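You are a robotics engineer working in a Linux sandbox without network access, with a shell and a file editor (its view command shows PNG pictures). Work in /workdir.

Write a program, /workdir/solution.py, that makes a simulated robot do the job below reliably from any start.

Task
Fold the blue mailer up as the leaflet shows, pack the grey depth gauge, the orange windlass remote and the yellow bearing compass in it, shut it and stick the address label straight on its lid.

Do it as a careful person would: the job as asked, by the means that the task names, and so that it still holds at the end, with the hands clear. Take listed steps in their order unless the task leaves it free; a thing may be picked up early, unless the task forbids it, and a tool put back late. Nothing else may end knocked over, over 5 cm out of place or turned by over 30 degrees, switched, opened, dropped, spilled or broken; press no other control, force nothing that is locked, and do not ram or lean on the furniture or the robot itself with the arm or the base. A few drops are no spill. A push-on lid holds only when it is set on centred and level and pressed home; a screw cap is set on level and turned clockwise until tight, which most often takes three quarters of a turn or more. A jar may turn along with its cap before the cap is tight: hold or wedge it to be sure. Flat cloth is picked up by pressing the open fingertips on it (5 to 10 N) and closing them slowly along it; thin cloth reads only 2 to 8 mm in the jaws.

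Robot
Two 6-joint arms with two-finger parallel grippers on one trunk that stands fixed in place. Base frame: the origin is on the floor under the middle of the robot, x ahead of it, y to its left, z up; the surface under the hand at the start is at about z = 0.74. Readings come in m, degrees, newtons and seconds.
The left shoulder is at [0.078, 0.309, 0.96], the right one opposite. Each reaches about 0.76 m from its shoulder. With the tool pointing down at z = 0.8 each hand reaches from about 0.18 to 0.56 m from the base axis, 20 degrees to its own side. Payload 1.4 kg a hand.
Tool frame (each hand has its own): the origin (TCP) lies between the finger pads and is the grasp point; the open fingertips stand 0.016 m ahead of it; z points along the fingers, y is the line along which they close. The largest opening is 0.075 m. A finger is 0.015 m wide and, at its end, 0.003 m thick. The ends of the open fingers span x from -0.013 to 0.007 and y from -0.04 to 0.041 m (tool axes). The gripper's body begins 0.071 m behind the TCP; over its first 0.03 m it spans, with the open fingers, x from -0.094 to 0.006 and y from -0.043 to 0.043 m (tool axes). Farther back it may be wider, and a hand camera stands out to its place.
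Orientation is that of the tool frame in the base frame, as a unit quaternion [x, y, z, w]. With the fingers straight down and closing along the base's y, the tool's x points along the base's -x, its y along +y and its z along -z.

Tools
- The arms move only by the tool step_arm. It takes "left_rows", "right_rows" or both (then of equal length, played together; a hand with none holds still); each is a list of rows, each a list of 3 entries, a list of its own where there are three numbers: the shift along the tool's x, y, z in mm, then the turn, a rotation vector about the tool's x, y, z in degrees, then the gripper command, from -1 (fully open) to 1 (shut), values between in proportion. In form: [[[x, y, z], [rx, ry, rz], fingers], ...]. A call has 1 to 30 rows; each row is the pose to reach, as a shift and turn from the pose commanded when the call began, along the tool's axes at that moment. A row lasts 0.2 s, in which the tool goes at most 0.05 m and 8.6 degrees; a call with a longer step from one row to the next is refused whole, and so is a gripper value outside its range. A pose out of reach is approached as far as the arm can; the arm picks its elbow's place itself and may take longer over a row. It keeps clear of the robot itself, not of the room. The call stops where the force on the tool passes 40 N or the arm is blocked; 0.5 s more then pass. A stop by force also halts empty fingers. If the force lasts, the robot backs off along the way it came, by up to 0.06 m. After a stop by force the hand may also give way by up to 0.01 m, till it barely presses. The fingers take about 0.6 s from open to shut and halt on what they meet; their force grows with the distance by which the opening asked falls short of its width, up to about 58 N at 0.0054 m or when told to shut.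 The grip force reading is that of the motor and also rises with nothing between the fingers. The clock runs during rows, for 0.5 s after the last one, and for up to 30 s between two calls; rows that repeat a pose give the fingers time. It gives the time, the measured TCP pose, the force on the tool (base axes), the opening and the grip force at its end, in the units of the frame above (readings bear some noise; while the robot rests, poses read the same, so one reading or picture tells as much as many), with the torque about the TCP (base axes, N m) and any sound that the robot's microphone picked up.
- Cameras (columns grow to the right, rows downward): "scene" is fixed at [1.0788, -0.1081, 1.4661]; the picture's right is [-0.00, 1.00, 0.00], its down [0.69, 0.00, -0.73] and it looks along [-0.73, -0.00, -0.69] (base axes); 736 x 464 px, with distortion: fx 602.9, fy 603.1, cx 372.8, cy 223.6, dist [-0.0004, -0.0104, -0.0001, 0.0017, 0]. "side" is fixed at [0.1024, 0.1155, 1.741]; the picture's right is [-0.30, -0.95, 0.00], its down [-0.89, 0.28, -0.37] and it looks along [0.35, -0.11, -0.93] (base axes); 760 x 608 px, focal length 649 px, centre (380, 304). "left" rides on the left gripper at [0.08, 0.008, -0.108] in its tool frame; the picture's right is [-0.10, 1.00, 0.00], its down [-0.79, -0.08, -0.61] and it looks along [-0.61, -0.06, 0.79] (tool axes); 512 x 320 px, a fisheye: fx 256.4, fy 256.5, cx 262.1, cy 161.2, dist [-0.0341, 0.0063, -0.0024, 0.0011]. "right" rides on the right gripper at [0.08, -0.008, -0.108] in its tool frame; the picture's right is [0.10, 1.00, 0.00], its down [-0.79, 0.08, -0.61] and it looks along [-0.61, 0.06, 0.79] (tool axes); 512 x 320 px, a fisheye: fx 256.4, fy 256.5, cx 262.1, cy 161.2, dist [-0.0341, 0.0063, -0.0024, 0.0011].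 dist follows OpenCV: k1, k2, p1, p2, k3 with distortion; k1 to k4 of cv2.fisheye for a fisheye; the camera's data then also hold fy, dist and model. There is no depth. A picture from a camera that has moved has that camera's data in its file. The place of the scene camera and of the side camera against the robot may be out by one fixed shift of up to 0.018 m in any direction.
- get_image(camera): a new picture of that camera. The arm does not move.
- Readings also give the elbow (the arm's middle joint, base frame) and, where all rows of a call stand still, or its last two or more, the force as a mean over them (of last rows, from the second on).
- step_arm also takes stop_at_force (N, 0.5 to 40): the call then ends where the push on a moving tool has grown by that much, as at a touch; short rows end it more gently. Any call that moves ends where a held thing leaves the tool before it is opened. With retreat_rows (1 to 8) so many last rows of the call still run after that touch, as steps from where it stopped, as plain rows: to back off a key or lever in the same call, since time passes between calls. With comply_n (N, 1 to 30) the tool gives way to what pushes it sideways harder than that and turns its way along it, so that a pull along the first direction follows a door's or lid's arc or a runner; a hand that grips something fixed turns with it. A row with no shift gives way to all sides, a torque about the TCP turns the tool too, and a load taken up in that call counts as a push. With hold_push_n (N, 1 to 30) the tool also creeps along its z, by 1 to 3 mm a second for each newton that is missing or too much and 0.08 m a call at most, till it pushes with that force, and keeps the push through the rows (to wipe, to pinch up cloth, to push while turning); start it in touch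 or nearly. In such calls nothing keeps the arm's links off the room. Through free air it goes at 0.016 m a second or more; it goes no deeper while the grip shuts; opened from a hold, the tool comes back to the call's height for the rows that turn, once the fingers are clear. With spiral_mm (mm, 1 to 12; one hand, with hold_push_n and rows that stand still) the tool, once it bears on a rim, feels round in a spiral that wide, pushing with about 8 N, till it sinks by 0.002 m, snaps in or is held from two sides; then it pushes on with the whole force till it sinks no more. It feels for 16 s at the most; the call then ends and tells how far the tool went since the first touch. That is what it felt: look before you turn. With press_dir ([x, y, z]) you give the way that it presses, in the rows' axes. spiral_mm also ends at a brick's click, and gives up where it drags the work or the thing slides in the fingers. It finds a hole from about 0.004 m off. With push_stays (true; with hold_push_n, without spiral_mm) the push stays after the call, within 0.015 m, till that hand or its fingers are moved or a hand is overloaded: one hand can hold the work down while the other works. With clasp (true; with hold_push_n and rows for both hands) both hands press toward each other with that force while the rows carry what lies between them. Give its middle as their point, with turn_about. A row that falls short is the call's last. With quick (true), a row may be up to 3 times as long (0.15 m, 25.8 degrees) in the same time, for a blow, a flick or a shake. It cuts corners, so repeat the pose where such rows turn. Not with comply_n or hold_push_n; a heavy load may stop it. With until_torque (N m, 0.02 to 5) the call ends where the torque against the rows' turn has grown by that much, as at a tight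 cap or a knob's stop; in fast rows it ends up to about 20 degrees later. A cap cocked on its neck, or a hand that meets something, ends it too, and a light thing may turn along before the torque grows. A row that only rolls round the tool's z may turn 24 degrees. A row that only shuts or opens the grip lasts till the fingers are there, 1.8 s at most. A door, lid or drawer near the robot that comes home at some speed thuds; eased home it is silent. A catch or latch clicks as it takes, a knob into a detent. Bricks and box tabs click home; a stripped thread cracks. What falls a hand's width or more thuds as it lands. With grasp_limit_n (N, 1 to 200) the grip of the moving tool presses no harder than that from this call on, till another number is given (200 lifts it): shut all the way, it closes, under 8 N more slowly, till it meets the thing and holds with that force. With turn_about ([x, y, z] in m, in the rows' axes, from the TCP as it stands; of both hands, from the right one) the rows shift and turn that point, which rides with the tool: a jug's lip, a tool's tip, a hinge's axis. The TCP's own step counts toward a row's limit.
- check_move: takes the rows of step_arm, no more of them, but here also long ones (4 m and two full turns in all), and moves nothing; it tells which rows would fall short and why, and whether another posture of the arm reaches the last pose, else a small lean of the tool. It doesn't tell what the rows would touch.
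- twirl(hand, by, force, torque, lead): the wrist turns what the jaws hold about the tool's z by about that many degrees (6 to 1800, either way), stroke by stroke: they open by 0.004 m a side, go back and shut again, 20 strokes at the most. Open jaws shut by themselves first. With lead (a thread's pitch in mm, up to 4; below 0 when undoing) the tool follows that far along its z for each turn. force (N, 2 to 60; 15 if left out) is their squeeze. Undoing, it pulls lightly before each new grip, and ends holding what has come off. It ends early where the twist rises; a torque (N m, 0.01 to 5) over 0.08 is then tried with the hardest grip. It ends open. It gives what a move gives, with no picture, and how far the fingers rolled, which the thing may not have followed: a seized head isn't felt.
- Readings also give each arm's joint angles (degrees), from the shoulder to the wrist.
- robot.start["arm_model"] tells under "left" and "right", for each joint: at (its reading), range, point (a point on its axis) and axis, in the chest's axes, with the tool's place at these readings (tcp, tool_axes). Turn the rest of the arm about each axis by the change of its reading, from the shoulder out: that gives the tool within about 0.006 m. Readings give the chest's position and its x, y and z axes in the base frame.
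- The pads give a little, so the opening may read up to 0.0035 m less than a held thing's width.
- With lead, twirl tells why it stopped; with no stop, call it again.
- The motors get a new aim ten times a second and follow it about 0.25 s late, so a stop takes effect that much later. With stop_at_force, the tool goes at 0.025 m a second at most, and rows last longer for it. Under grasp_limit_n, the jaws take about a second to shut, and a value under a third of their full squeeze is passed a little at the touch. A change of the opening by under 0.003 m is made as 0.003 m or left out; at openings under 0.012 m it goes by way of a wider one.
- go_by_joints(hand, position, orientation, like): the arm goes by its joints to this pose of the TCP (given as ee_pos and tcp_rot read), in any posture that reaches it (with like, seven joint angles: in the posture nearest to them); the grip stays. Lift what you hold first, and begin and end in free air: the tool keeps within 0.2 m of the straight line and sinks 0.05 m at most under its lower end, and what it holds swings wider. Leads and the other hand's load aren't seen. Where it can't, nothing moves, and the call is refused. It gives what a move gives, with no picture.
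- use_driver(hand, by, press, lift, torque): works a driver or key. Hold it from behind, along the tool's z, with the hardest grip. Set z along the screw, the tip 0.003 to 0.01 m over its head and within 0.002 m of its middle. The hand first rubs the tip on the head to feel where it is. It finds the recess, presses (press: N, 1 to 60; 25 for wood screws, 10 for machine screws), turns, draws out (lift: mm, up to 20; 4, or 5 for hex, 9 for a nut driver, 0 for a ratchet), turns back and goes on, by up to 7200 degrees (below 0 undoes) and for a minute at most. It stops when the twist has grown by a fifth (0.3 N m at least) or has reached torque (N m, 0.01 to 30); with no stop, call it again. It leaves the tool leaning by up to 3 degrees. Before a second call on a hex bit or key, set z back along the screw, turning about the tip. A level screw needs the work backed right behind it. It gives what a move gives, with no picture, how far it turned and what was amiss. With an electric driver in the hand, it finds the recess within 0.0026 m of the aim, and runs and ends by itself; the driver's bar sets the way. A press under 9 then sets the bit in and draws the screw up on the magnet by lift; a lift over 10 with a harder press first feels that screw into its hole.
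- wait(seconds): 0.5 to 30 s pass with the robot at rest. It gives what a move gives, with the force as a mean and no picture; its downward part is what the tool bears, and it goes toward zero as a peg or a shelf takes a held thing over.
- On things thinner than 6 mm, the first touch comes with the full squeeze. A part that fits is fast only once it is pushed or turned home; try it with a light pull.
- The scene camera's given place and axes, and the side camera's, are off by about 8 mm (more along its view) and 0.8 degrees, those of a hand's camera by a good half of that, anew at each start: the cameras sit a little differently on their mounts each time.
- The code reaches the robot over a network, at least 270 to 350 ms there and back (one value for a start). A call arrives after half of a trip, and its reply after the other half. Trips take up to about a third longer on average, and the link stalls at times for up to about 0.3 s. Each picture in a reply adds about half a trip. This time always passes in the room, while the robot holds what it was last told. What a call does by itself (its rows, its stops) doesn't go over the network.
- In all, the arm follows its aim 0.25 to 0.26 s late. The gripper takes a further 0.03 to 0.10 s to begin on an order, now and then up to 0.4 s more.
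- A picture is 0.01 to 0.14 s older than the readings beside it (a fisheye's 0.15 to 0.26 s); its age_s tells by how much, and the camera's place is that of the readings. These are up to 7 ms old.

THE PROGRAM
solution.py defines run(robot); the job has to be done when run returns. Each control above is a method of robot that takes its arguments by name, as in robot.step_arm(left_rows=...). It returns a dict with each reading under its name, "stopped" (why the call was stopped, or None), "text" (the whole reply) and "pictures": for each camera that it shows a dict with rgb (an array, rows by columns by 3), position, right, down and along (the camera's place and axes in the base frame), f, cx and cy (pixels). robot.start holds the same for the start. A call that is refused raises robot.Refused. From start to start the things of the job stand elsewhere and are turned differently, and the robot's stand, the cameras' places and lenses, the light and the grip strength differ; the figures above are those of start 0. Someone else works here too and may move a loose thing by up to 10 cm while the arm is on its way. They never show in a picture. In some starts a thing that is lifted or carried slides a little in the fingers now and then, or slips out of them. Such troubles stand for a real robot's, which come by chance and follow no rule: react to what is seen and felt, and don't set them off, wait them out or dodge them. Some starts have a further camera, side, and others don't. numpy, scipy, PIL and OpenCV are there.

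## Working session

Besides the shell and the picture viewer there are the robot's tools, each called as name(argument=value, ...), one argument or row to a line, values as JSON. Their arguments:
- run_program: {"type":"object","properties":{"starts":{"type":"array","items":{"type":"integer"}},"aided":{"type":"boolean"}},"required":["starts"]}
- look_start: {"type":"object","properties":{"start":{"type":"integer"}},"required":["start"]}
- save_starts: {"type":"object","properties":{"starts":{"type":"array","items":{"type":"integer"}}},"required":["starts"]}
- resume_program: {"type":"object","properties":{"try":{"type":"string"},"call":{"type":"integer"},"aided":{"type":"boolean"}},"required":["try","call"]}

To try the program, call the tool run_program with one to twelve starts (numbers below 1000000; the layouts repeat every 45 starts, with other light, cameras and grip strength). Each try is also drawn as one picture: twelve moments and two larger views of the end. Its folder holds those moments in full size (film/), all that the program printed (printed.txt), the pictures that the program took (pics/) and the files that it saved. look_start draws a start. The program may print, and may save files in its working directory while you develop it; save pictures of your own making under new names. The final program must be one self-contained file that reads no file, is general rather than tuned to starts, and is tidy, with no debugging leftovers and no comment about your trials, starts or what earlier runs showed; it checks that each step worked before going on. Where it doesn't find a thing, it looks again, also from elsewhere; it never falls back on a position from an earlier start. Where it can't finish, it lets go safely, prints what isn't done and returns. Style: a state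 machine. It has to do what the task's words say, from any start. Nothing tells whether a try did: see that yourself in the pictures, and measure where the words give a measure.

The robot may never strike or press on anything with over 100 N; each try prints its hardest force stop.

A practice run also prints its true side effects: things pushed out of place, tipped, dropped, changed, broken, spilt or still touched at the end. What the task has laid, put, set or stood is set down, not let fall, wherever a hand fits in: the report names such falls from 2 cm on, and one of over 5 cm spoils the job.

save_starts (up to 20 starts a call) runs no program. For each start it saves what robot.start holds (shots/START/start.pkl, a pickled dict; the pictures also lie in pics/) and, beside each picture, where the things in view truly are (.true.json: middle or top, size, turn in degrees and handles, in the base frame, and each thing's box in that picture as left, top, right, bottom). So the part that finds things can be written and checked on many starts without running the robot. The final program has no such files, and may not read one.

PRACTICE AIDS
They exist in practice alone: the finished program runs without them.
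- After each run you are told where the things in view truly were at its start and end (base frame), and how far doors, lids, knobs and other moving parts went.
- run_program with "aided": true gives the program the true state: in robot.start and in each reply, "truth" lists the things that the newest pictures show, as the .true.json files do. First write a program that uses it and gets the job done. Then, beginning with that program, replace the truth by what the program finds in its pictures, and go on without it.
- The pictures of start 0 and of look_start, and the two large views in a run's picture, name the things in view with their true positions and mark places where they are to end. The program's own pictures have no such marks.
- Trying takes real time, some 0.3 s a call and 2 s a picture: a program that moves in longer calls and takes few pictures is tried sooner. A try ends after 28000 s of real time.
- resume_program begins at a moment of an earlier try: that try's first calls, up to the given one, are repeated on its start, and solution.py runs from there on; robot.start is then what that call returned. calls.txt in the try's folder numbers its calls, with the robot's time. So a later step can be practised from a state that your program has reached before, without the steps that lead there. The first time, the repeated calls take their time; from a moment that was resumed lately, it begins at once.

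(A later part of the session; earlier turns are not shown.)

```bash
cd /workdir/dev; cat p55_flap.py p56_lid.py p57_pack.py p58_label.py
```

```text
# ---------------------------------------------------------------- ways to fold a flap
# Each of these builds a manoeuvre from a few numbers, or a stack of manoeuvres from arrays of them.

FINGER_RIM = np.array([(x, side * np.interp(-z, (-0.016, 0, 0.03, 0.055), (0.0025, 0.004, 0.012, 0.022)), z)
                       for z in np.arange(TIP, -0.05, -0.003) for x in (0.007, z - 0.021) for side in (1, -1)])
CREASE_MOMENTS = (0.6, 1.1)


def depth_inside(name, points, way=None):
    """How far points of the flat blank lie inside a panel, or how far it is from them to its outline along a way."""
    bounds = BOUNDS[NAMES.index(name)]
    bounds = bounds[size(bounds[:, :2]) > 0]
    depths = bounds[:, 2] - points[..., :2] @ bounds[:, :2].T
    if way is not None:
        depths = depths / np.maximum(way[..., :2] @ bounds[:, :2].T, 0.01)
    return depths.min(-1)


class Flap:
    """A panel's own frame: x runs out from its crease, y along the crease, z out of its inner face."""

    def __init__(self, mailer, name):
        _, point, axis, outline = PANELS[name]
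        self.flat = frame(np.array([cross(Z, axis), -axis, Z]).T, point)
        self.frame, self.name = mailer.panel(name) @ self.flat, name
        self.axes, self.run = self.frame[:3, :3], -axis.sum()
        own = (outline - point[:2]) @ self.flat[:2, :2]
        self.length, self.moment = own[:, 0].max(), CREASE_MOMENTS[abs(axis).argmax()] * np.ptp(own[:, 1])
        self.middle = self.run * own[:, 1].mean()

    def point(self, along, out, up=0.0):
        """along is the blank's u or v, whichever runs along the crease."""
        return carry(self.frame, vector(out, self.run * along, up))

    def folding(self, degrees):
        """The motion of the flap when it is folded further."""
        return hinge(self.frame[:3, 3], -self.axes[:, 1], degrees)

    def inside(self, along, out, way=None):
        return depth_inside(self.name, carry(self.flat, vector(out, self.run * along, 0)),
                            None if way is None else turned(self.flat, way))


def corner(lean):
    """The x of the fingertip's corner that leads when the tool leans about its y."""
    return 0.0005 - 0.0055 * np.tanh(lean / 3)


def sign(x):
    return np.where(x < 0, -1.0, 1.0)


def backed_off(pose, distance):
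    return pose @ shift(0, 0, -distance)


def edge_pinch(mailer, name, along, flip, lean, top):
    """Lifts a flap by top degrees: one fingertip bears down on its crease while the other squeezes its edge."""
    flap, flip, press, rest = Flap(mailer.folded({name: 0}), name), sign(flip), 17, mailer.folds[name]
    span = flap.length * math.cos(math.radians(rest)) + 0.004
    touch = [n for n in NAMES if CARRIED[NAMES.index(n), NAMES.index(name)]]

    def step(angle=0, out=0.0, tilt=0, height=0.0, force=0.0, share=0.0, told=None, card=None, opening=span):
        rotation = flap.axes @ turn(Y, math.degrees(CARD / span) + tilt) @ leaning(-90 * flip, 0, lean)
        foot = flap.point(along, opening - 0.005 + out, height - CARD / 2)
        pose = flap.folding(angle) @ tool_at(rotation, foot, vector(corner(lean), flip * opening / 2, TIP))
        at = carry(pose, vector(corner(lean), flip * opening * (share - 0.5), TIP))
        return Step(pose, opening, -force * Z, at, card, touch, told)

    if rest < 3:
        hover = step(0, 0.005, 3, 0.015, card=mailer)
        land = [step(0, 0.005, 3), step(0, 0.005, 3, 0, 2, 1), step(0, -0.001, 3, 0, 0.5, 1), step(force=3, share=0.5),
                step(force=press, share=0.15, card=mailer)]
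    else:
        wide = min(span + 0.01, OPEN)
        hover = step(height=0.015 + flap.length * math.sin(math.radians(rest)), card=mailer, opening=wide)
        land = [step(0, 0, -2, 0.002, opening=wide), step(0, 0, -2, 0.002, press, card=mailer, opening=wide)]
    return Manoeuvre(
        liking=top / 60 - (lean / 50) ** 2, hover=[hover], land=land,
        squeeze=[step(force=press, share=0.15 * (rest < 3), told=span / 2)] * 3,
        lift=[step(top * k / 12, force=press, told=span / 2, card=mailer if k % 6 == 0 else None) for k in range(1, 13)],
        leave=[step(top, force=press / 2, told=OPEN), step(top, told=OPEN, card=mailer),
               step(top, height=0.035 + 0.6 * flap.length * math.sin(math.radians(rest)), told=OPEN, card=mailer)])


def springs_to(top):
    """Where a crease comes to rest after it was held at top degrees for a while."""
    return 0.59 * top - 4


def bending(mailer, *legs):
    """The mailer's states on the way through these folds, each with the share of its full moment that each crease has."""
    rest, most, now, states = dict(mailer.folds), dict(mailer.folds), mailer.folds, []
    for leg in legs:
        count = 1 + int(max(abs(angle - now[name]) for name, angle in leg.items()) / 24)
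        for share in np.arange(1, count + 1) / count:
            state = mailer.folded(now | {name: now[name] + share * (angle - now[name]) for name, angle in leg.items()})
            for name, angle in state.folds.items():
                most[name] = max(most[name], angle)
                rest[name] = min(max(rest[name], springs_to(most[name])), angle)
                state.efforts[name] = (angle - rest[name]) / 42
            states.append(state)
        now = states[-1].folds
    return states


def crank(mailer, name, creases, fold, ease, press, along, out, slant, flip, gap=0.022):
    """Takes a flap by its faces and leads it through the states of fold and of ease, bearing down meanwhile.

    creases are those that bend, from the flap inward; the last one takes the downward push.
    """
    first, touch, heading = Flap(mailer, name), [name], turn(Z, slant)
    depth = np.clip(first.inside(along, out, heading[..., 0]), 0, 0.06)
    held = tool_at(heading @ turn(Y, 90) @ leaning(90 * sign(flip)), vector(out, first.run * along, 0))

    def step(state, loaded=True, opening=CARD, told=0, back=0.0):
        pose = Flap(state, name).frame @ backed_off(held, back)
        if not loaded:
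            return Step(pose, opening, card=state, touch=touch, told=told)
        outer, root = Flap(state, creases[0]), Flap(state, creases[-1])
        at, foot = (f.point((pose[..., :3, 3] - f.frame[:3, 3]) @ f.axes[:, 1] * f.run, 0) for f in (outer, root))
        own, inner = (state.efforts[f.name] * f.moment for f in (outer, root))
        down = -press * max(state.efforts.values()) * Z
        return Step(pose, opening, (inner - own) / root.length * root.axes[:, 2] + down, at, state, touch, told,
                    cross(foot - at, down) - own * outer.axes[:, 1])

    last = (fold + ease)[-1]
    return Manoeuvre(
        margins=[(first.inside(along, out) - 0.008) / 0.005, (0.045 - depth) / 0.015],
        hover=[Step(first.frame @ backed_off(held, depth + 0.014), gap, card=mailer)],
        enter=[step(mailer, False, gap, gap)], shut=[Step(first.frame @ held, CARD, told=0)] * 2,
        work=[step(state) for state in fold], ease=[step(state) for state in ease],
        leave=[step(last, False, gap, gap, back) for back in (0, 0, depth + 0.016)])


def bearing(flap, rotation, along, depth, clear=0.0):
    """The pose in which the shut fingers bear on a flap's edge or outer face, where they touch, and a margin."""
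    local = flap.axes.T @ rotation
    past = local[..., 2, 2] < 0
    down = unit(vector(np.where(past, local[..., 0, 2], -1), 0, local[..., 2, 2] * past))
    away = vector(np.maximum(-down[..., 2], 1e-3), 0, np.minimum(down[..., 0], -0.05))
    tip = vector(flap.length, flap.run * along, 0) + scaled(down, depth)
    rim = (FINGER_RIM - (0, 0, TIP)) @ np.swapaxes(local, -1, -2) + tip[..., None, :]
    needed = np.minimum((-CARD / 2 - rim[..., 2]) / away[..., 2:], (flap.length - rim[..., 0]) / away[..., :1]).max(-1)
    pose = flap.frame @ tool_at(local, tip + scaled(away, needed + clear))
    contact = flap.point(along, flap.length - depth * np.clip(local[..., 2, 2] * 4, 0, 1))
    return pose, contact, np.minimum((-away[..., 2] - 0.3) / 0.35, (0.02 - needed) / 0.008)


def crease_force(state, name, crease, contact):
    """The force at a point of a panel that just bends a crease."""
    flap, root = Flap(state, name), Flap(state, crease)
    lever = (contact - root.frame[:3, 3]) @ flap.axes[:, 0]
    return scaled(flap.axes[:, 2], root.moment / np.maximum(lever, 0.02))


def push(states, name, along, depth, *angles):
    """Folds a flap through the states with the shut fingers; angles are those of the tool at the start and end.

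    The front wall grows stiffer toward the end, where it bends its flat ears back against the side walls.
    """
    begin, end, touch, margins = np.array(angles[:3]), np.array(angles[3:]), [name], []
    folds = [state.folds[name] for state in states]

    def step(state, clear=0.0, effort=0.0):
        share = (state.folds[name] - folds[0]) / (max(folds) - folds[0])
        rotation = states[0].place[:3, :3] @ leaning(*(begin + share * (end - begin)))
        pose, contact, margin = bearing(Flap(state, name), rotation, along, depth, clear)
        margins.append(margin)
        return Step(pose, 0, effort * crease_force(state, name, name, contact), contact, state, touch)

    enter, leave = step(states[0], 0.006), step(states[-1], 0.008)
    fold = [step(state, 0, min(1, (angle - folds[0]) / 28) + (name == 'front') * max(0, angle - 135) / 7)
            for state, angle in zip(states[:-1], folds)]
    ease = [step(state, 0, (state.folds[name] - folds[-1]) / (max(folds) - folds[-1]))
            for state in states[-3::-1] if state.folds[name] > folds[-1]]
    return Manoeuvre(
        margins=[np.min(margins, 0)], liking=-(abs(end - begin).sum(0) / 300) ** 2,
        hover=[Step(backed_off(enter.pose, depth + 0.014), 0, card=states[0], touch=touch)], enter=[enter], fold=fold,
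        leave=ease + [leave, Step(backed_off(leave.pose, depth + 0.016), 0, card=states[-1], touch=touch)])


def roll(mailer, side, along, depth, yaw, first_tilt, first_lean, lean, seat):
    """Raises a side wall by its inner wall, rolls that over the ears and presses its tabs home with the palm."""
    outer, top, inner = touch = [side + part for part in (' outer', ' top', ' inner')]
    flip, margins, base = SIDE[side], [], Flap(mailer.folded({outer: 0}), outer)
    rest, out, tilt = np.array([mailer.folds[name] for name in touch]), 0.04, 26

    def state(folds):
        return mailer.folded(dict(zip(touch, np.maximum(folds, rest))))

    def raising(folds, share, effort, clear=0.0):
        card = state(folds)
        rotation = (base.axes @ turn(Y, first_tilt + share * (tilt - first_tilt))
                    @ leaning(-90 * flip + yaw * (1 - share), 0, first_lean + share * (lean - first_lean)))
        flap = Flap(card, inner)
        pose, contact, margin = bearing(flap, rotation, along, depth + share * (flap.length - out - depth), clear)
        margins.append(margin)
        return Step(pose, 0, effort * crease_force(card, inner, outer, contact), contact, card, touch)

    def rolling(folds, tilt, opening=None, crease=inner, told=None):
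        card = state(folds)
        rotation = base.axes @ turn(Y, tilt) @ leaning(-90 * flip, 0, lean)
        contact = Flap(card, inner).point(along, out, -CARD / 2 - 0.0015)
        force = crease_force(card, inner, crease, contact)
        if opening is None:
            opening = (CARD / 2 - (contact - base.frame[:3, 3]) @ base.axes[:, 0]) / math.cos(math.radians(tilt)) - 0.0015
            force = force * Z
        pose = tool_at(rotation, contact, vector(corner(lean), -flip * (opening / 2 + 0.0015), TIP))
        return Step(pose, opening, force, contact, card, touch, told)

    def seating(above, force=0.0, cant=0.0, opening=0.016, card=None):
        ridge = base.point(seat, -0.0034, 0.0685 + above)
        pose = tool_at(base.axes @ turn(Y, -cant) @ leaning(-90 * flip, 0, -46), ridge, (0.006, 0, -0.071))
        return Step(pose, opening, -force * Z, ridge, card, touch)

    enter, home = raising((0, 0, 0), 0, 0, 0.006), state((90, 90, 90))
    lift = [raising(folds, share, effort) for folds, share, effort in (
        ((0, 0, 0), 0, 0), ((7, 3, rest[2] + 4), 0.1, 0.7), ((18, 6, rest[2] + 8), 0.25, 1), ((32, 8, 28), 0.5, 1),
        ((48, 8, 30), 0.8, 1), ((64, 8, 30), 1, 1))]
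    return Manoeuvre(
        margins=[np.min(margins, 0)], liking=-((lean + 25) / 60) ** 2 - (yaw / 90) ** 2, snug=0.6,
        hover=[Step(backed_off(enter.pose, depth + 0.014), 0, card=mailer, touch=touch)], enter=[enter], lift=lift,
        spread=[rolling((66, 8, 30), tilt, opening, outer) for opening in np.linspace(0, OPEN, 6)],
        stand=[rolling(folds, tilt, OPEN, outer) for folds in ((80, 8, 30), (90, 10, 36), (90, 10, 48))],
        over=[rolling((90, 10, 62), tilt, OPEN), rolling((90, 10, 76), tilt, 0.064), rolling((90, 10, 88), tilt)],
        down=[rolling(folds, less) for folds, less in (((90, 10, 102), 22), ((90, 14, 116), 17), ((90, 26, 122), 11),
                                                        ((90, 42, 122), 4))],
        lean=[seating(0.014, card=home), seating(0.01, 0, 7)],
        seat=[seating(0.003, 4, 8), seating(0, 12, 8), seating(0, 20, 8, card=home)],
        rock=[step for cant in (13, 15, 17, 17) for step in (seating(0, 22, 5, 0.021), seating(0, 22, 5), seating(0, 22, cant))],
        leave=[seating(0.006), seating(0.006, opening=0.024), seating(0.075, opening=0.024, card=home)])


def bear_down(states, press, u, v, yaw, lean, opening=0.04):
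    """Holds the mailer down with both fingertips on one of the panels that lie flat through all the states."""
    flat = np.all([state.frames()[:, 2, 2] > 0.999 for state in states], 0)
    panels = [name for name in ('floor', 'back', 'lid', 'left outer', 'right outer') if flat[NAMES.index(name)]]
    pose = states[0].place @ tool_at(leaning(yaw, 0, lean), vector(u, v, CARD), vector(corner(lean), 0, TIP))
    across = turned(turn(Z, yaw), Y)[..., :2] * (opening / 2 + 0.002)
    tips = vector(u, v) + np.array([across, -across])
    inside = np.max([depth_inside(name, tips).min(0) for name in panels], 0)
    return Manoeuvre(
        margins=[(inside - 0.003) / 0.006], liking=-0.1 * (abs(v) > 0.1),
        hover=[Step(shift(0, 0, 0.025) @ pose, opening, card=states[0])], enter=[Step(pose, opening)], shut=[],
        work=[Step(pose, opening, -press * Z, card=state, touch=panels) for state in states],
        leave=[Step(pose, opening), Step(shift(0, 0, 0.025) @ pose, opening, card=states[-1])])


def wall_grip(states, side, press, along, depth, lean, flip):
    """Takes the mailer by a finished side wall, and carries it or holds it down through the states."""
    touch, thick = [side + part for part in (' outer', ' top', ' inner', ' front ear', ' back ear')], 0.0095
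    held = tool_at(leaning(90 + 90 * sign(flip), 0, lean), vector(along, SIDE[side] * 0.1, 0.07 - depth))
    first, last = states[0], states[-1]

    def step(card, opening=thick, told=0, up=0.0, down=0.0):
        return Step(card.place @ shift(0, 0, up) @ held, opening, -down * Z, None, card, touch, told)

    return Manoeuvre(
        margins=[(0.05 - abs(along)) / 0.01], liking=-(lean / 60) ** 2,
        hover=[step(first, 0.03, 0.03, depth + 0.02)], enter=[step(first, 0.03, 0.03)], shut=[step(first)] * 2,
        work=[step(state, down=press) for state in states],
        leave=[step(last), step(last, 0.03, 0.03), step(last, 0.03, 0.03), step(last, 0.03, 0.03, depth + 0.02)])


def stroke(mailer, name, crease, top, end, press, *grip, gap=0.022):
    """Cranks a crease to top degrees by a flap, and eases it back to end."""
    states = bending(mailer, {crease: top}, {crease: end})
    count = 1 + int(np.argmax([state.folds[crease] for state in states]))
    return crank(mailer, name, [crease], states[:count], states[count:], press, *grip, gap=gap)


# ---------------------------------------------------------------- ways to close the lid

TUCK_LEVER, LID_LEVER = 0.041, 0.024


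def squeeze(states, name, along, out, lean, cant, flip):
    """Folds one of the lid's flaps far over with one fingertip while the other finger lies behind the lid."""
    flip, touch, base = sign(flip), [name, 'lid'], Flap(states[0].folded({name: 0}), name)
    local = turn(Y, cant) @ turn(Z, lean) @ turn(Y, 90) @ leaning(90 * flip)
    lead = 0.0005 - 0.0055 * np.tanh(local[..., 0, 0] * 20)
    foot = Flap(states[0], 'lid').frame[:3, 3]

    def step(state, clear=0.0, wider=0.0):
        flap, angle = Flap(state, name), state.folds[name]
        contact = flap.point(along, out, -CARD / 2 - clear)
        height = (contact - base.frame[:3, 3]) @ base.axes[:, 2]
        opening = np.maximum((height + CARD / 2 + 0.002) / abs(local[..., 2, 1]) - 0.003 * (angle < 90), 0.006) + wider
        side = flip * (opening / 2 + 0.003 * (angle < 90) - wider / 2)
        pose = tool_at(base.axes @ local, contact, vector(lead, side, TIP))
        way = unit(foot - contact - scaled(Flap(state, 'lid').axes[:, 1], (foot - contact) @ Flap(state, 'lid').axes[:, 1]))
        force = state.efforts[name] * flap.moment / out * math.sin(math.radians(angle)) * (clear == 0)
        return Step(pose, opening, scaled(way if name == 'tuck' else -base.axes[:, 0], force), contact, state, touch)

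    first, last = states[0], states[-1]
    free = step(last, 0.001, 0.014)
    return Manoeuvre(
        margins=[(Flap(first, name).inside(along, out) - 0.008) / 0.005], liking=-(cant / 40) ** 2,
        hover=[step(first, 0.022)], enter=[step(first, 0.005)], fold=[step(state) for state in states[1:-1]],
        leave=[step(last), free, Step(backed_off(free.pose, 0.06), free.opening, card=last, touch=touch)])


def shutting(mailer):
    """The mailer's states while the lid is tipped over, its tuck is bent in, and that is led down behind the front wall."""
    rest, tuck = mailer.folds['tuck'], 111
    states = bending(mailer, {'lid': max(20, mailer.folds['lid'] + 3), 'tuck': rest + 5}, {'lid': 52, 'tuck': rest + 11},
                     {'lid': 53, 'tuck': 82}, {'lid': 53.5, 'tuck': 95}, {'lid': 54, 'tuck': tuck - 3}, {'lid': 55, 'tuck': tuck},
                     *({'lid': angle} for angle in (58, 61, 64, 68)), {'lid': 73, 'tuck': tuck - 3})
    for state in states:
        state.lever = np.interp(state.folds['lid'], (55, 73), (TUCK_LEVER, 0.027))
        lid, flap = Flap(state, 'lid'), Flap(state, 'tuck')
        push = 0.7 * state.efforts['tuck'] * flap.moment / state.lever * flap.axes[:, 2]
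        closing = cross(flap.point(0, state.lever) - lid.point(0, 0), push) @ -lid.axes[:, 1]
        state.steadying = max((1.3 * state.efforts['lid'] * lid.moment - closing) / LID_LEVER, 0)
    first = sum(state.folds['tuck'] < rest + 12 for state in states)
    return states[:first], states[first:]


def lead_tuck(mailer, along, first_tilt, last_tilt, lean, flip):
    """One fingertip on the tuck tips the lid over, bends the tuck in and leads it behind the front wall."""
    tipping, leading = shutting(mailer)

    def step(state, clear=0.0):
        flap = Flap(state, 'tuck')
        tilt = first_tilt + np.interp(state.folds['lid'] + state.folds['tuck'], (50, 150), (0, 1)) * (last_tilt - first_tilt)
        rotation = mailer.place[:3, :3] @ turn(Y, -tilt) @ leaning(90 * sign(flip), 0, lean)
        lever = getattr(state, 'lever', TUCK_LEVER)
        contact = flap.point(along, lever, -CARD / 2 - clear)
        edge = 0.002 * np.clip(4 * rotation[..., 1] @ flap.axes[:, 2], -1, 1)
        force = np.zeros(3) if clear else max(0.7 * state.efforts['tuck'] * flap.moment / lever, 2.0) * flap.axes[:, 2]
        return Step(tool_at(rotation, contact, vector(corner(lean), edge, TIP)), 0, force, contact, state, ['tuck'])

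    last = leading[-1]
    return Manoeuvre(
        liking=last_tilt / 100 - (lean / 60) ** 2 - (along / 0.05) ** 2 - (first_tilt / 60) ** 2,
        hover=[step(mailer, 0.02)], enter=[step(mailer, 0.004)], tip=[step(state) for state in tipping],
        lead=[step(state) for state in leading], leave=[step(last, 0.006), step(last, 0.03)], alone=len(tipping) + 1)


def steady(mailer, along, yaw, about_x, about_y):
    """The other hand bears on the lid close to its hinge, which keeps the mailer from sliding away."""
    tipping, leading = shutting(mailer)
    rotation = mailer.place[:3, :3] @ leaning(yaw, about_x, about_y)

    def step(state, clear=0.0, force=0.0):
        lid = Flap(state, 'lid')
        contact = lid.point(along, LID_LEVER, -CARD / 2 - clear)
        lead = np.tanh(8 * lid.axes[:, 2] @ rotation)
        pose = tool_at(rotation, contact, vector(0.0005 + 0.0055 * lead[..., 0], 0.002 * lead[..., 1], TIP))
        return Step(pose, 0, force * lid.axes[:, 2], contact, state, ['lid', 'back'])

    local = Flap(leading[0], 'lid').axes[:, 2] @ rotation
    shut = [mailer.folded({'lid': angle, 'tuck': 180 - angle}) for angle in (81, 90)]
    return Manoeuvre(
        margins=[(local[..., 2] + local[..., 0] - 0.1) / 0.3, (local[..., 2] - 0.55) / 0.2], liking=local[..., 2],
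        hover=[step(tipping[-1], 0.02)], enter=[step(tipping[-1], 0.002)],
        lead=[step(state, 0, state.steadying) for state in leading], hold=[step(leading[-1], 0, 11)],
        press=[step(state, 0, 13) for state in shut], leave=[step(shut[-1]), step(shut[-1], 0.03)])


# ---------------------------------------------------------------- ways to handle the items

SLOTS = dict(zip(ITEMS, ((0.012, 0.051), (0.006, -0.002), (0.008, -0.056))))


def item_balls(shape):
    """An item as balls in its own frame."""
    (length, width), radius = shape.half - 0.011, 0.012
    return np.array([(x, y, shape.height / 2, radius) for x in np.linspace(-length, length, 4) for y in (-width, 0, width)])


def item_grip(shape, along, lean, flip):
    """The tool's pose in the frame of an item that it holds across its width."""
    return tool_at(leaning(90 - 90 * sign(flip), 0, lean), vector(along, 0, 0.0055), vector(corner(lean), 0, TIP))


def take(mailer, shape, place, grip, askew, tilt):
    """Takes an item up; the jaws may come down askew, and then turn it as they shut."""
    width, middle = 2 * shape.half[1], np.array([0, 0, shape.height / 2])
    slant = np.radians(askew) * (shape.turns > 1)
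    chord = width / np.cos(slant) + 0.014 * abs(np.tan(slant))
    opening = np.minimum(chord + 0.016, OPEN)
    pose = place @ frame(turn(Z, askew)) @ hinge(middle, X, tilt) @ grip
    return Manoeuvre(
        margins=[(OPEN - chord) / 0.008], liking=-(slant / 0.6) ** 2 - (tilt / 15) ** 2,
        hover=[Step(backed_off(pose, 0.04), opening, card=mailer)], enter=[Step(pose, opening, card=mailer)],
        shut=[Step(pose, width, told=0)] * 2,
        lift=[Step(shift(0, 0, 0.01) @ pose, width, told=0), Step(backed_off(shift(0, 0, 0.015) @ pose, 0.03), width, card=mailer, told=0)])


def nudge(mailer, shape, place, face, offset, length, *angles):
    """Pushes an item along and round with the shut fingers; also gives where that should leave it."""
    inward = turned(turn(Z, 90 * np.floor(face)), X)
    half, beside = np.r_[shape.half, 0], cross(Z, inward)
    contact = -inward * half + scaled(beside * half, offset)
    rotation, way, angle = leaning(*angles), turned(place, inward), 0
    rim = (FINGER_RIM - (0, 0, TIP)) @ np.swapaxes(rotation, -1, -2)
    rise = 0.004 - rim[..., 2].min(-1)
    ahead = np.where(rim[..., 2] + rise[..., None] < shape.height + 0.002, (rim * way[..., None, :]).sum(-1), -1).max(-1)
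    for _ in range(4):
        lever = turned(turn(Z, angle), contact)
        angle = angle + np.degrees(cross(lever, inward)[..., 2] * length / 4 / (size(half) ** 2 / 3 + size(contact) ** 2))
    after = place @ frame(turn(Z, angle), contact + scaled(inward, length) - turned(turn(Z, angle), contact))

    def step(on, up=0.0, force=0.0):
        tip = carry(place, contact) + scaled(way, on - ahead) + scaled(Z, rise + up)
        return Step(tool_at(rotation, tip), 0, force * way, card=mailer)

    return after, Manoeuvre(hover=[step(-0.006, 0.026)], enter=[step(-0.006)], work=[step(0), step(length, 0, 0.7)],
                            leave=[step(length - 0.005), step(length - 0.005, 0.03)])


def lay(mailer, shape, place, grip, cant, drop=0.09):
    """Lowers an item to its place, canted about its length, and lets it go."""
    width = 2 * shape.half[1]
    pose = place @ hinge(vector(0, -sign(cant) * shape.half[1], 0), X, cant) @ grip
    free = shift(*(mailer.place[:3, 0] * -0.005)) @ pose
    return Manoeuvre(
        liking=-(cant / 20) ** 2, hover=[Step(shift(0, 0, drop) @ free, width, card=mailer, told=0)],
        lower=[Step(shift(0, 0, up) @ free, width, card=mailer, told=0) for up in (0.05, 0.025)]
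        + [Step(shift(0, 0, 0.006) @ pose, width, told=0), Step(pose, width, -2 * Z, told=0)],
        leave=[Step(pose, width + 0.005, card=mailer)] * 2
        + [Step(shift(0, 0, up) @ free, width + 0.005, card=mailer) for up in (0.035, 0.08)])


def fetching(fetch, bring):
    """A manoeuvre at a loose thing and one at the mailer, as one."""
    for step in fetch.steps:
        step.loose = True
    return Manoeuvre(list(fetch.margins) + list(bring.margins), fetch.liking + bring.liking, **fetch.parts,
                     **{'then ' + part: steps for part, steps in bring.parts.items()})


# ---------------------------------------------------------------- ways to handle the label

LABEL_SPOT, LABEL_HOLD = (0.0, -0.02, 0.0703), -0.035


def label_grip(across, askew, pitch, flip):
    """The tool's pose in the label's frame when it holds the end that stands out from the feeder."""
    rotation = turn(Y, pitch) @ turn(Z, askew) @ turn(Y, -90) @ leaning(90 * sign(flip))
    return tool_at(rotation, vector(LABEL_HOLD, across, 0), (0.001, 0, TIP))


def label_point(pitch):
    """From the label's frame as it lies to its frame once it is free in fingers that are pitched down."""
    return hinge(vector(LABEL_HOLD, 0, 0), Y, pitch)


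def peel(mailer, place, across, askew, pitch, flip):
    """Takes the label by its free end and peels it off the feeder."""
    pose, gap = place @ label_grip(across, askew, pitch, flip), 0.02
    margins = [(0.031 - abs(across)) / 0.005, (0.04 + across * np.sign(askew) - 0.03 * abs(np.sin(np.radians(askew)))) / 0.03]
    lift = [place @ shift(0.1 * length, 0, 0.45 * length) @ inverse(place) @ pose for length in (0.02, 0.05, 0.08)]
    return Manoeuvre(
        margins=margins, hover=[Step(place @ shift(-0.03, 0, 0.03 * np.tan(np.radians(pitch))) @ inverse(place) @ pose, gap, card=mailer)],
        enter=[Step(pose, gap, card=mailer)], shut=[Step(pose, 0)] * 2,
        lift=[Step(up, 0) for up in lift] + [Step(shift(0, 0, 0.035) @ lift[-1], 0, card=mailer)])


def apply_label(mailer, grip, pitch, about, slope):
    """Lays the held label on the lid, far end first, and draws the finger out from under it."""
    spot = mailer.place @ frame(turn(Z, 90 + 90 * sign(about)), LABEL_SPOT)

    def step(share, up, opening=0.0, back=0.0, touch=('lid',)):
        rise, length = np.radians(share * slope), LABEL.half[0] - LABEL_HOLD
        pose = spot @ shift(length * (1 - np.cos(rise)), 0, length * np.sin(rise) + up) @ label_point(slope - pitch) @ grip
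        return Step(backed_off(pose, back), opening, card=mailer, touch=touch)

    return Manoeuvre(
        liking=-((slope - 15) / 40) ** 2, hover=[step(1, 0.02, touch=())],
        lower=[step(1, 0.003), step(0.7, 0.003), step(0.4, 0.003), step(0, 0.004)],
        leave=[step(0, 0.007, 0.008), step(0, 0.001, 0.008, 0.025), step(0, 0.02, 0.008, 0.035, ())])


def dab(mailer, place, flip, lean):
    """Presses a label that lies on the lid down with both fingertips, a finger's width at a time."""
    rotation, opening = leaning(90 + 90 * sign(flip), 0, lean), 0.034

    def step(along, up=0.0, force=0.0, card=None):
        pose = place @ tool_at(rotation, vector(along, 0, up), vector(corner(lean), 0, TIP))
        return Step(pose, opening, -force * Z, card=card, touch=['lid'])

    spots = np.linspace(-0.038, 0.038, 8)
    return Manoeuvre(
        liking=-(lean / 20) ** 2, hover=[step(spots[0], 0.02, card=mailer)],
        work=[s for along in spots for s in (step(along, 0.006), step(along), step(along, 0, 6), step(along, 0, 6),
                                             step(along), step(along, 0.006))],
        leave=[step(spots[-1], 0.006, card=mailer), step(spots[-1], 0.04)])
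```

```bash
cd /workdir/dev; cat p60_hands.py
```

```text
# ---------------------------------------------------------------- choosing hands and places, and doing the folds

ROOMY, TIGHT = 0.7, 0.45
EITHER = (-1, 1)
ANY_LEAN = [(-180, 180), (-50, 50), (-45, 45)]
BACK_EAR_GRIP = [(0.08, 0.115), (0.02, 0.047), (-90, 120), EITHER]
WALL_GRIP = [(-0.042, 0.03), (0.022, 0.045), (-46, 46), EITHER]
ROLL = [(-0.018, 0.018), (0.012, 0.02), (-40, 40), (10, 60), (-40, 40), (-46, 20), (-0.042, -0.015)]


def card_balls(mailer):
    """The mailer's cut edges as balls in its own frame."""
    index = np.flatnonzero(SAMPLE_CUT & ~SAMPLE_SLIT)[::2]
    points = carry(mailer.at(np.eye(4)).frames()[SAMPLE_PANEL[index]], vector(*SAMPLE_PLACE[index].T, CARD / 2))
    return vector(*points.T, CARD / 2)


def hands_for(name):
    """Both hands, first the one on that panel's side."""
    return ('left', 'right') if name.startswith('left') else ('right', 'left')


def either(hands, build, bounds):
    """The options to do one errand with one of these hands."""
    return [[Errand(hand, build, bounds)] for hand in hands]


class Hands(Workplace):
    """Plans manoeuvres and carries them out.

    An option is a list of errands: the first is to be done now, the others must be possible at the same place.
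    """

    def __init__(self, robot):
        super().__init__(robot)
        self.wish = None        # the spot where the mailer had best lie
        self.locked = []        # the side walls whose tabs are home
        self.unsure = {}        # ranges of the folds that were worked on and are not yet measured
        self.letting_go = None  # the hand that holds the mailer, and its steps to leave it
        self.carrier = None     # the hand that carries an item or the label

    def bearing_down(self, press=15):
        """Makes the errand on which the other hand holds the mailer still for a worker."""
        def hold(worker):
            folds = [step.card.folds for step in worker().steps][::-2]

            def states():
                return [self.mailer] + [self.mailer.folded(state) for state in folds[::-1]]

            hand = OTHER[worker.hand]
            if self.locked:
                side = hand if hand in self.locked else self.locked[0]
                return Errand(hand, lambda *p: wall_grip(states(), side, 12, *p), WALL_GRIP)
            return Errand(hand, lambda *p: bear_down(states(), press, *p),
                          [(-0.05, 0.06 if self.mailer.folds['back'] > 3 else 0.24), (-0.16, 0.16), (-180, 180), (-40, 40)])
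        return hold

    def choose(self, options, hold=None):
        """The least margin, the errand and the helper's errand of the first option that has room, else of the best."""
        best = (-np.inf,)
        for errand, *others in options:
            worker, helper = self.plan(errand, None if hold else self.parked(OTHER[errand.hand])), None
            margin = min([worker.margin] + [self.plan(other).margin for other in others if worker.margin > 0])
            if hold and margin > 0:
                helper = self.plan(hold(worker), self.sweep(worker))
                if helper.margin < min(margin, ROOMY):
                    worker = self.plan(errand, self.sweep(helper))
                    helper = self.plan(hold(worker), self.sweep(worker))
                margin = min(margin, worker.margin, helper.margin)
            best = max(best, (margin, worker, helper), key=lambda choice: choice[0])
            if margin > ROOMY:
                break
        return best

    def station(self, errands):
        """The errands' least margin with the mailer at the spot that suits them best, and that spot."""
        balls, back = card_balls(self.mailer), inverse(self.mailer.place)
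        cuts = np.cumsum([3] + [len(errand.bounds) for errand in errands[:-1]])

        def margins(tries):
            spots, *numbers = np.split(tries, cuts, 1)
            places = on_table(spots)
            return np.column_stack([self.room.gaps(moved_balls(places, balls)).min(1) / 0.008] + [
                self.margins(errand.hand, errand.build(*own.T), None, places @ back) for errand, own in zip(errands, numbers)])

        bounds = [(0.26, 0.44), (self.wish[1] - 0.12, self.wish[1] + 0.1), (-35, 30)]
        best = optimise(lambda tries: merit(margins(tries), -size((tries[:, :3] - self.wish) / (0.15, 0.5, 80))),
                        *zip(*bounds + [bound for errand in errands for bound in errand.bounds]), self.random, 360, 8)[0]
        return margins(best[None]).min(), best[:3]

    def way_to(self, spot):
        """Places through which the mailer can slide to a spot, or None."""
        balls, start, share = card_balls(self.mailer), spot_of(self.mailer.place), np.linspace(0, 1, 13)[:, None]

        def places(bends):
            bulge = bends[..., None, :3] * (1 - share) + bends[..., None, 3:] * share
            return on_table(start + share * (spot - start) + 4 * share * (1 - share) * bulge * (0.05, 0.05, 20))

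        ends = self.room.gaps(moved_balls(on_table([start, spot]), balls)).min(1)
        wanted = np.minimum(0.006, np.minimum(ends[0] + 0.01 * share, ends[1] + 0.01 * (1 - share)))[:, 0]

        def lack(bends):
            return np.maximum(wanted - self.room.gaps(moved_balls(places(bends), balls)).min(-1), 0).max(-1)

        bends = np.zeros(6)
        if lack(bends) > 0.001:
            bends = optimise(lambda tries: -lack(tries) - 0.0005 * size(tries), [-1] * 6, [1] * 6, self.random, 60, 6)[0]
        return list(places(bends)[2::2]) if lack(bends) < 0.005 else None

    def handles(self):
        """The standing flaps by which the mailer can be slid before it has a finished wall."""
        return [side + ' back ear' for side in ('right', 'left') if 65 < self.mailer.folds[side + ' back ear'] < 110]

    def slide(self, spot):
        """Slides the mailer to a spot, by a finished wall or else by a standing ear; tells whether it could."""
        way = self.way_to(spot)
        if way is None:
            return False

        def states():
            raised = [shift(0, 0, 0.002) @ place for place in [self.mailer.place] + way]
            return [self.mailer] + [self.mailer.at(place) for place in raised + way[-1:]]

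        options = [option for side in self.locked for option in either(
            hands_for(side), lambda *p, side=side: wall_grip(states(), side, 0, *p), WALL_GRIP)]
        options = options or [option for name in self.handles() for option in either(
            hands_for(name), lambda *p, name=name: crank(self.mailer, name, [name], states(), [], 0, *p), BACK_EAR_GRIP)]
        margin, worker, _ = self.choose(options)
        if margin < 0.15:
            return False
        self.park(OTHER[worker.hand])
        steps = self.arrive(worker)
        self.grasp(worker.hand, steps, 25)
        self.motion.move(worker.hand, steps['work'][:-1], speed=0.012, rate=3)
        self.motion.settle([worker.hand])
        self.mailer = steps['work'][-1].card
        self.motion.move(worker.hand, steps['work'][-1:] + steps['leave'], speed=0.015, slips=3)
        self.look(self.eyes.views(worker.hand, 'scene'), 0.007, 3)
        return True

    def prepare(self, options, hold=None):
        """Plans an errand and its helper, if need be after sliding the mailer to where there is room for them."""
        margin, worker, helper = self.choose(options, hold)
        if margin < TIGHT and (self.locked or self.handles()) and self.mailer.folds['lid'] < 60:
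            stations = []
            for errands in options:
                stations.append(self.station(errands))
                if stations[-1][0] > ROOMY:
                    break
            for better, spot in sorted(stations, key=lambda station: -station[0]):
                if better > margin + 0.1 and self.slide(spot):
                    margin, worker, helper = self.choose(options, hold)
                    break
        if margin < 0.05:
            raise Setback('there is no room for the hands')
        return worker, helper

    def arrive(self, errand, doubts=(), held=None):
        """Takes a hand to the start of its errand, looks at the mailer again, and gives the manoeuvre."""
        first, before = errand()['hover'][0], self.mailer.place
        self.travel(errand.hand, first.pose, first.told, held)
        self.look(self.eyes.views(errand.hand, 'scene'), doubts=doubts)
        way, angle = apart(before, self.mailer.place)
        if way > 0.012 or angle > 5:
            raise Setback('the mailer has moved')
        steps = errand()
        self.motion.move(errand.hand, steps['hover'])
        self.motion.settle([errand.hand])
        return steps

    def grasp(self, hand, steps, force, thinnest=0.001):
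        self.motion.move(hand, steps['enter'], speed=0.012)
        if steps['shut']:
            self.motion.move(hand, steps['shut'], grasp_limit_n=force)
            if self.arms[hand].opening < thinnest:
                raise Setback('the fingers hold nothing')

    def begin(self, options, hold=None, doubts=()):
        """Plans one of the options, sets the helper on if it has one, and takes the worker to its start."""
        worker, helper = self.prepare(options, hold)
        self.park(worker.hand if helper else OTHER[worker.hand])
        if helper:
            steps = self.arrive(helper)
            self.grasp(helper.hand, steps, 25)
            self.motion.move(helper.hand, steps['work'][-1], speed=0.008)
            self.letting_go = helper.hand, steps['leave']
        return worker, self.arrive(worker, doubts)

    def let_go(self):
        if self.letting_go:
            (hand, steps), self.letting_go = self.letting_go, None
            self.motion.move(hand, steps, speed=0.015, slips=3)

    def verify(self, hand, expected):
        """Lets go of the mailer and measures the folds that were worked on."""
        self.mailer = self.mailer.folded(expected)
        self.let_go()
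        self.measure((hand, OTHER[hand]), self.unsure)
        self.unsure = {}

    def withdraw(self, hand):
        """Frees a hand from whatever it was doing."""
        arm, card = self.arms[hand], self.mailer.frames()
        pose, squeezing = arm.pose, arm.grip < arm.opening - 0.0008
        opening = min(arm.opening + 0.018, OPEN) if squeezing else arm.opening

        def margin(tool):
            posture = Posture(arm, arm.true.solve(tool)[0], opening)
            return min(self.room.margins(posture, card, self.posture(OTHER[hand])).min(), 1.3)

        if squeezing or arm.load.any() or margin(pose) < 1.3:
            ways = [unit(Z * up - pose[:3, 2]) for up in (0, 0.6, 3)]
            away = max((shift(*(0.045 * way)) @ pose for way in ways), key=margin)
            arm.resync()
            self.motion.move(hand, [Step(pose, opening)] * 2 + [Step(away, opening)], speed=0.012, slips=3)

    def recover(self):
        """After a setback: takes the hands away and looks how things stand."""
        if self.mailer is None:
            return
        helper, self.letting_go = self.letting_go and self.letting_go[0], None
        free = sorted((hand for hand in SIDE if hand != self.carrier), key=lambda hand: hand == helper)
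        for hand in free:
            self.withdraw(hand)
        for hand in free:
            self.park(hand)
        if self.eyes.calibrated:
            middle = carry(self.mailer.place, 0.03 * Z)
            self.look([self.behold(free[self.random.integers(len(free))], middle), self.eyes.view('scene')], 0.01, 4,
                      ranges=self.unsure)
            self.measure(free, self.unsure)
            self.unsure = {}

    def pinch(self, name, along):
        """Creases a flat flap, so that its edge stands off the table."""
        worker, steps = self.begin(self.pinching(name, along))
        hand, rest = worker.hand, self.mailer.folds[name]
        self.unsure = {name: (0, 40)}
        self.motion.move(hand, steps['land'], speed=0.006)
        self.motion.move(hand, steps['squeeze'], grasp_limit_n=8)
        self.motion.move(hand, steps['lift'], grasp_limit_n=8, rate=3)
        caught = self.arms[hand].opening > 1.5 * steps['lift'][0].told
        self.motion.wait(10 if caught else 0.5)
        self.motion.move(hand, steps['leave'], grasp_limit_n=200, slips=3)
        self.verify(hand, {name: 0.6 * (rest + worker.numbers[3]) - 7 if caught else rest})

    def pinching(self, name, along):
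        return either(hands_for(name), lambda *p: edge_pinch(self.mailer, name, *p), [along, EITHER, (-35, 35), (31, 50)])

    def push_over(self, name, along, top, press):
        """Pushes a creased flap far over, so that it springs back to upright."""
        def states():
            angles = [angle for angle in (35, 55, 75, 95, 115, 130, 139) if self.mailer.folds[name] + 5 < angle < top - 3]
            return [self.mailer] + [self.mailer.folded({name: angle}) for angle in angles + [top, 0.595 * top]]

        worker, steps = self.begin(either(hands_for(name), lambda *p: push(states(), name, *p), [along, (0.016, 0.022)] + 2 * ANY_LEAN),
                                   self.bearing_down(press), {name: 3})
        hand, ears = worker.hand, [side + ' front ear' for side in SIDE if name == 'front']
        self.unsure = {name: (0, 105)} | dict.fromkeys(ears, (-25, -5))
        self.motion.move(hand, steps['enter'], speed=0.012)
        boost = self.motion.bear(hand, steps['fold'], speed=0.008)
        self.motion.follow({hand: [steps['fold'][-1].boosted(boost)]}, speed=0.008)
        self.motion.wait(12)
        self.motion.move(hand, [step.boosted(min(boost, 1)) for step in steps['leave']], speed=0.015)
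        self.verify(hand, {name: 0.595 * top} | dict.fromkeys(ears, -14))

    def cranking(self, name, crease, tops, bounds, hands, end=None, gap=0.022):
        """The options to crank a crease by a flap. A flap that leads another crease is held a little farther in,
        because card that is bent back does not spring back."""
        def build(top, *grip):
            mailer = self.mailer.folded({name: self.mailer.folds[name] + 7 * (name != crease)})
            return stroke(mailer, name, crease, top, springs_to(top) if end is None else end, 5 * (name != crease), *grip, gap=gap)

        return [option for top in tops for option in either(hands, lambda *p, top=top: build(top, *p), bounds)]

    def crank_over(self, crease, options, doubts, force=200):
        worker, steps = self.begin(options, self.bearing_down(), doubts)
        hand, top = worker.hand, steps['work'][-1].card.folds[crease]
        self.grasp(hand, steps, force)
        self.unsure = {crease: (-20, 110)}
        self.motion.move(hand, steps['work'])
        self.motion.wait(10)
        self.motion.move(hand, steps['ease'] + steps['leave'], speed=0.02, slips=3)
        self.verify(hand, {crease: top if top < self.mailer.folds[crease] else max(0.59 * top - 2, self.mailer.folds[crease])})

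    def squeeze_over(self, name, top):
        """Folds a wing far over against the lid, so that it springs back to square."""
        def build(*p):
            return squeeze([self.mailer] + bending(self.mailer, {name: top}, {name: springs_to(top)}), name, *p)

        worker, steps = self.begin(either(hands_for(name), build, [(0.185, 0.215), (0.04, 0.048), (-75, 75), (0, 25), EITHER]),
                                   self.bearing_down(), {name: 3, 'lid': 3})
        hand, count = worker.hand, 1 + int(np.argmax([step.card.folds[name] for step in steps['fold']]))
        self.unsure = {name: (30, 110)}
        self.motion.move(hand, steps['enter'], speed=0.012)
        self.motion.move(hand, steps['fold'][:count], speed=0.008, slips=3, grasp_limit_n=200)
        self.motion.wait(10)
        self.motion.move(hand, steps['fold'][count:] + steps['leave'], speed=0.012, slips=3)
        self.verify(hand, {name: 0.58 * top})

    def rolling(self, side, folds=()):
        return Errand(side, lambda *p: roll(self.mailer.folded(dict(folds)), side, *p), ROLL)

    def roll_in(self, side, steps):
        """Rolls a side wall in and rocks the palm on it till its tabs click."""
        self.unsure = {side + ' outer': (0, 90), side + ' top': (0, 90), side + ' inner': (0, 122)}
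        self.motion.move(side, steps['enter'], speed=0.012, grasp_limit_n=200)
        for part, speed in (('lift', 0.008), ('spread', 0.004), ('stand', 0.006)):
            self.motion.move(side, steps[part], speed=speed, slips=3)
        self.motion.wait(3)
        clicks = self.motion.clicks
        for part in ('over', 'down'):
            self.motion.move(side, steps[part], speed=0.004, slips=5)
        self.mailer = self.mailer.folded({side + ' outer': 90, side + ' top': 78, side + ' inner': 102})
        self.motion.move(side, steps['lean'], speed=0.008, rate=3, slips=5)
        for step in steps['seat']:
            self.motion.move(side, step, speed=0.003, slips=5)
        for step in steps['rock']:
            if self.motion.clicks == clicks:
                self.motion.move(side, step, rate=1.5, slips=5)
        self.motion.move(side, steps['leave'], speed=0.015, slips=5)
        if self.motion.clicks == clicks:
            raise Setback(f'the tabs of the {side} wall did not click')
        self.locked.append(side)
        self.unsure = {}
        self.mailer = self.mailer.folded({side + ' front ear': 90, side + ' back ear': 90, 'front': 88.5, 'back': 89})
        self.let_go()
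        self.look(self.eyes.views(*SIDE, 'scene'), 0.008, 4, {'lid': 3})
```

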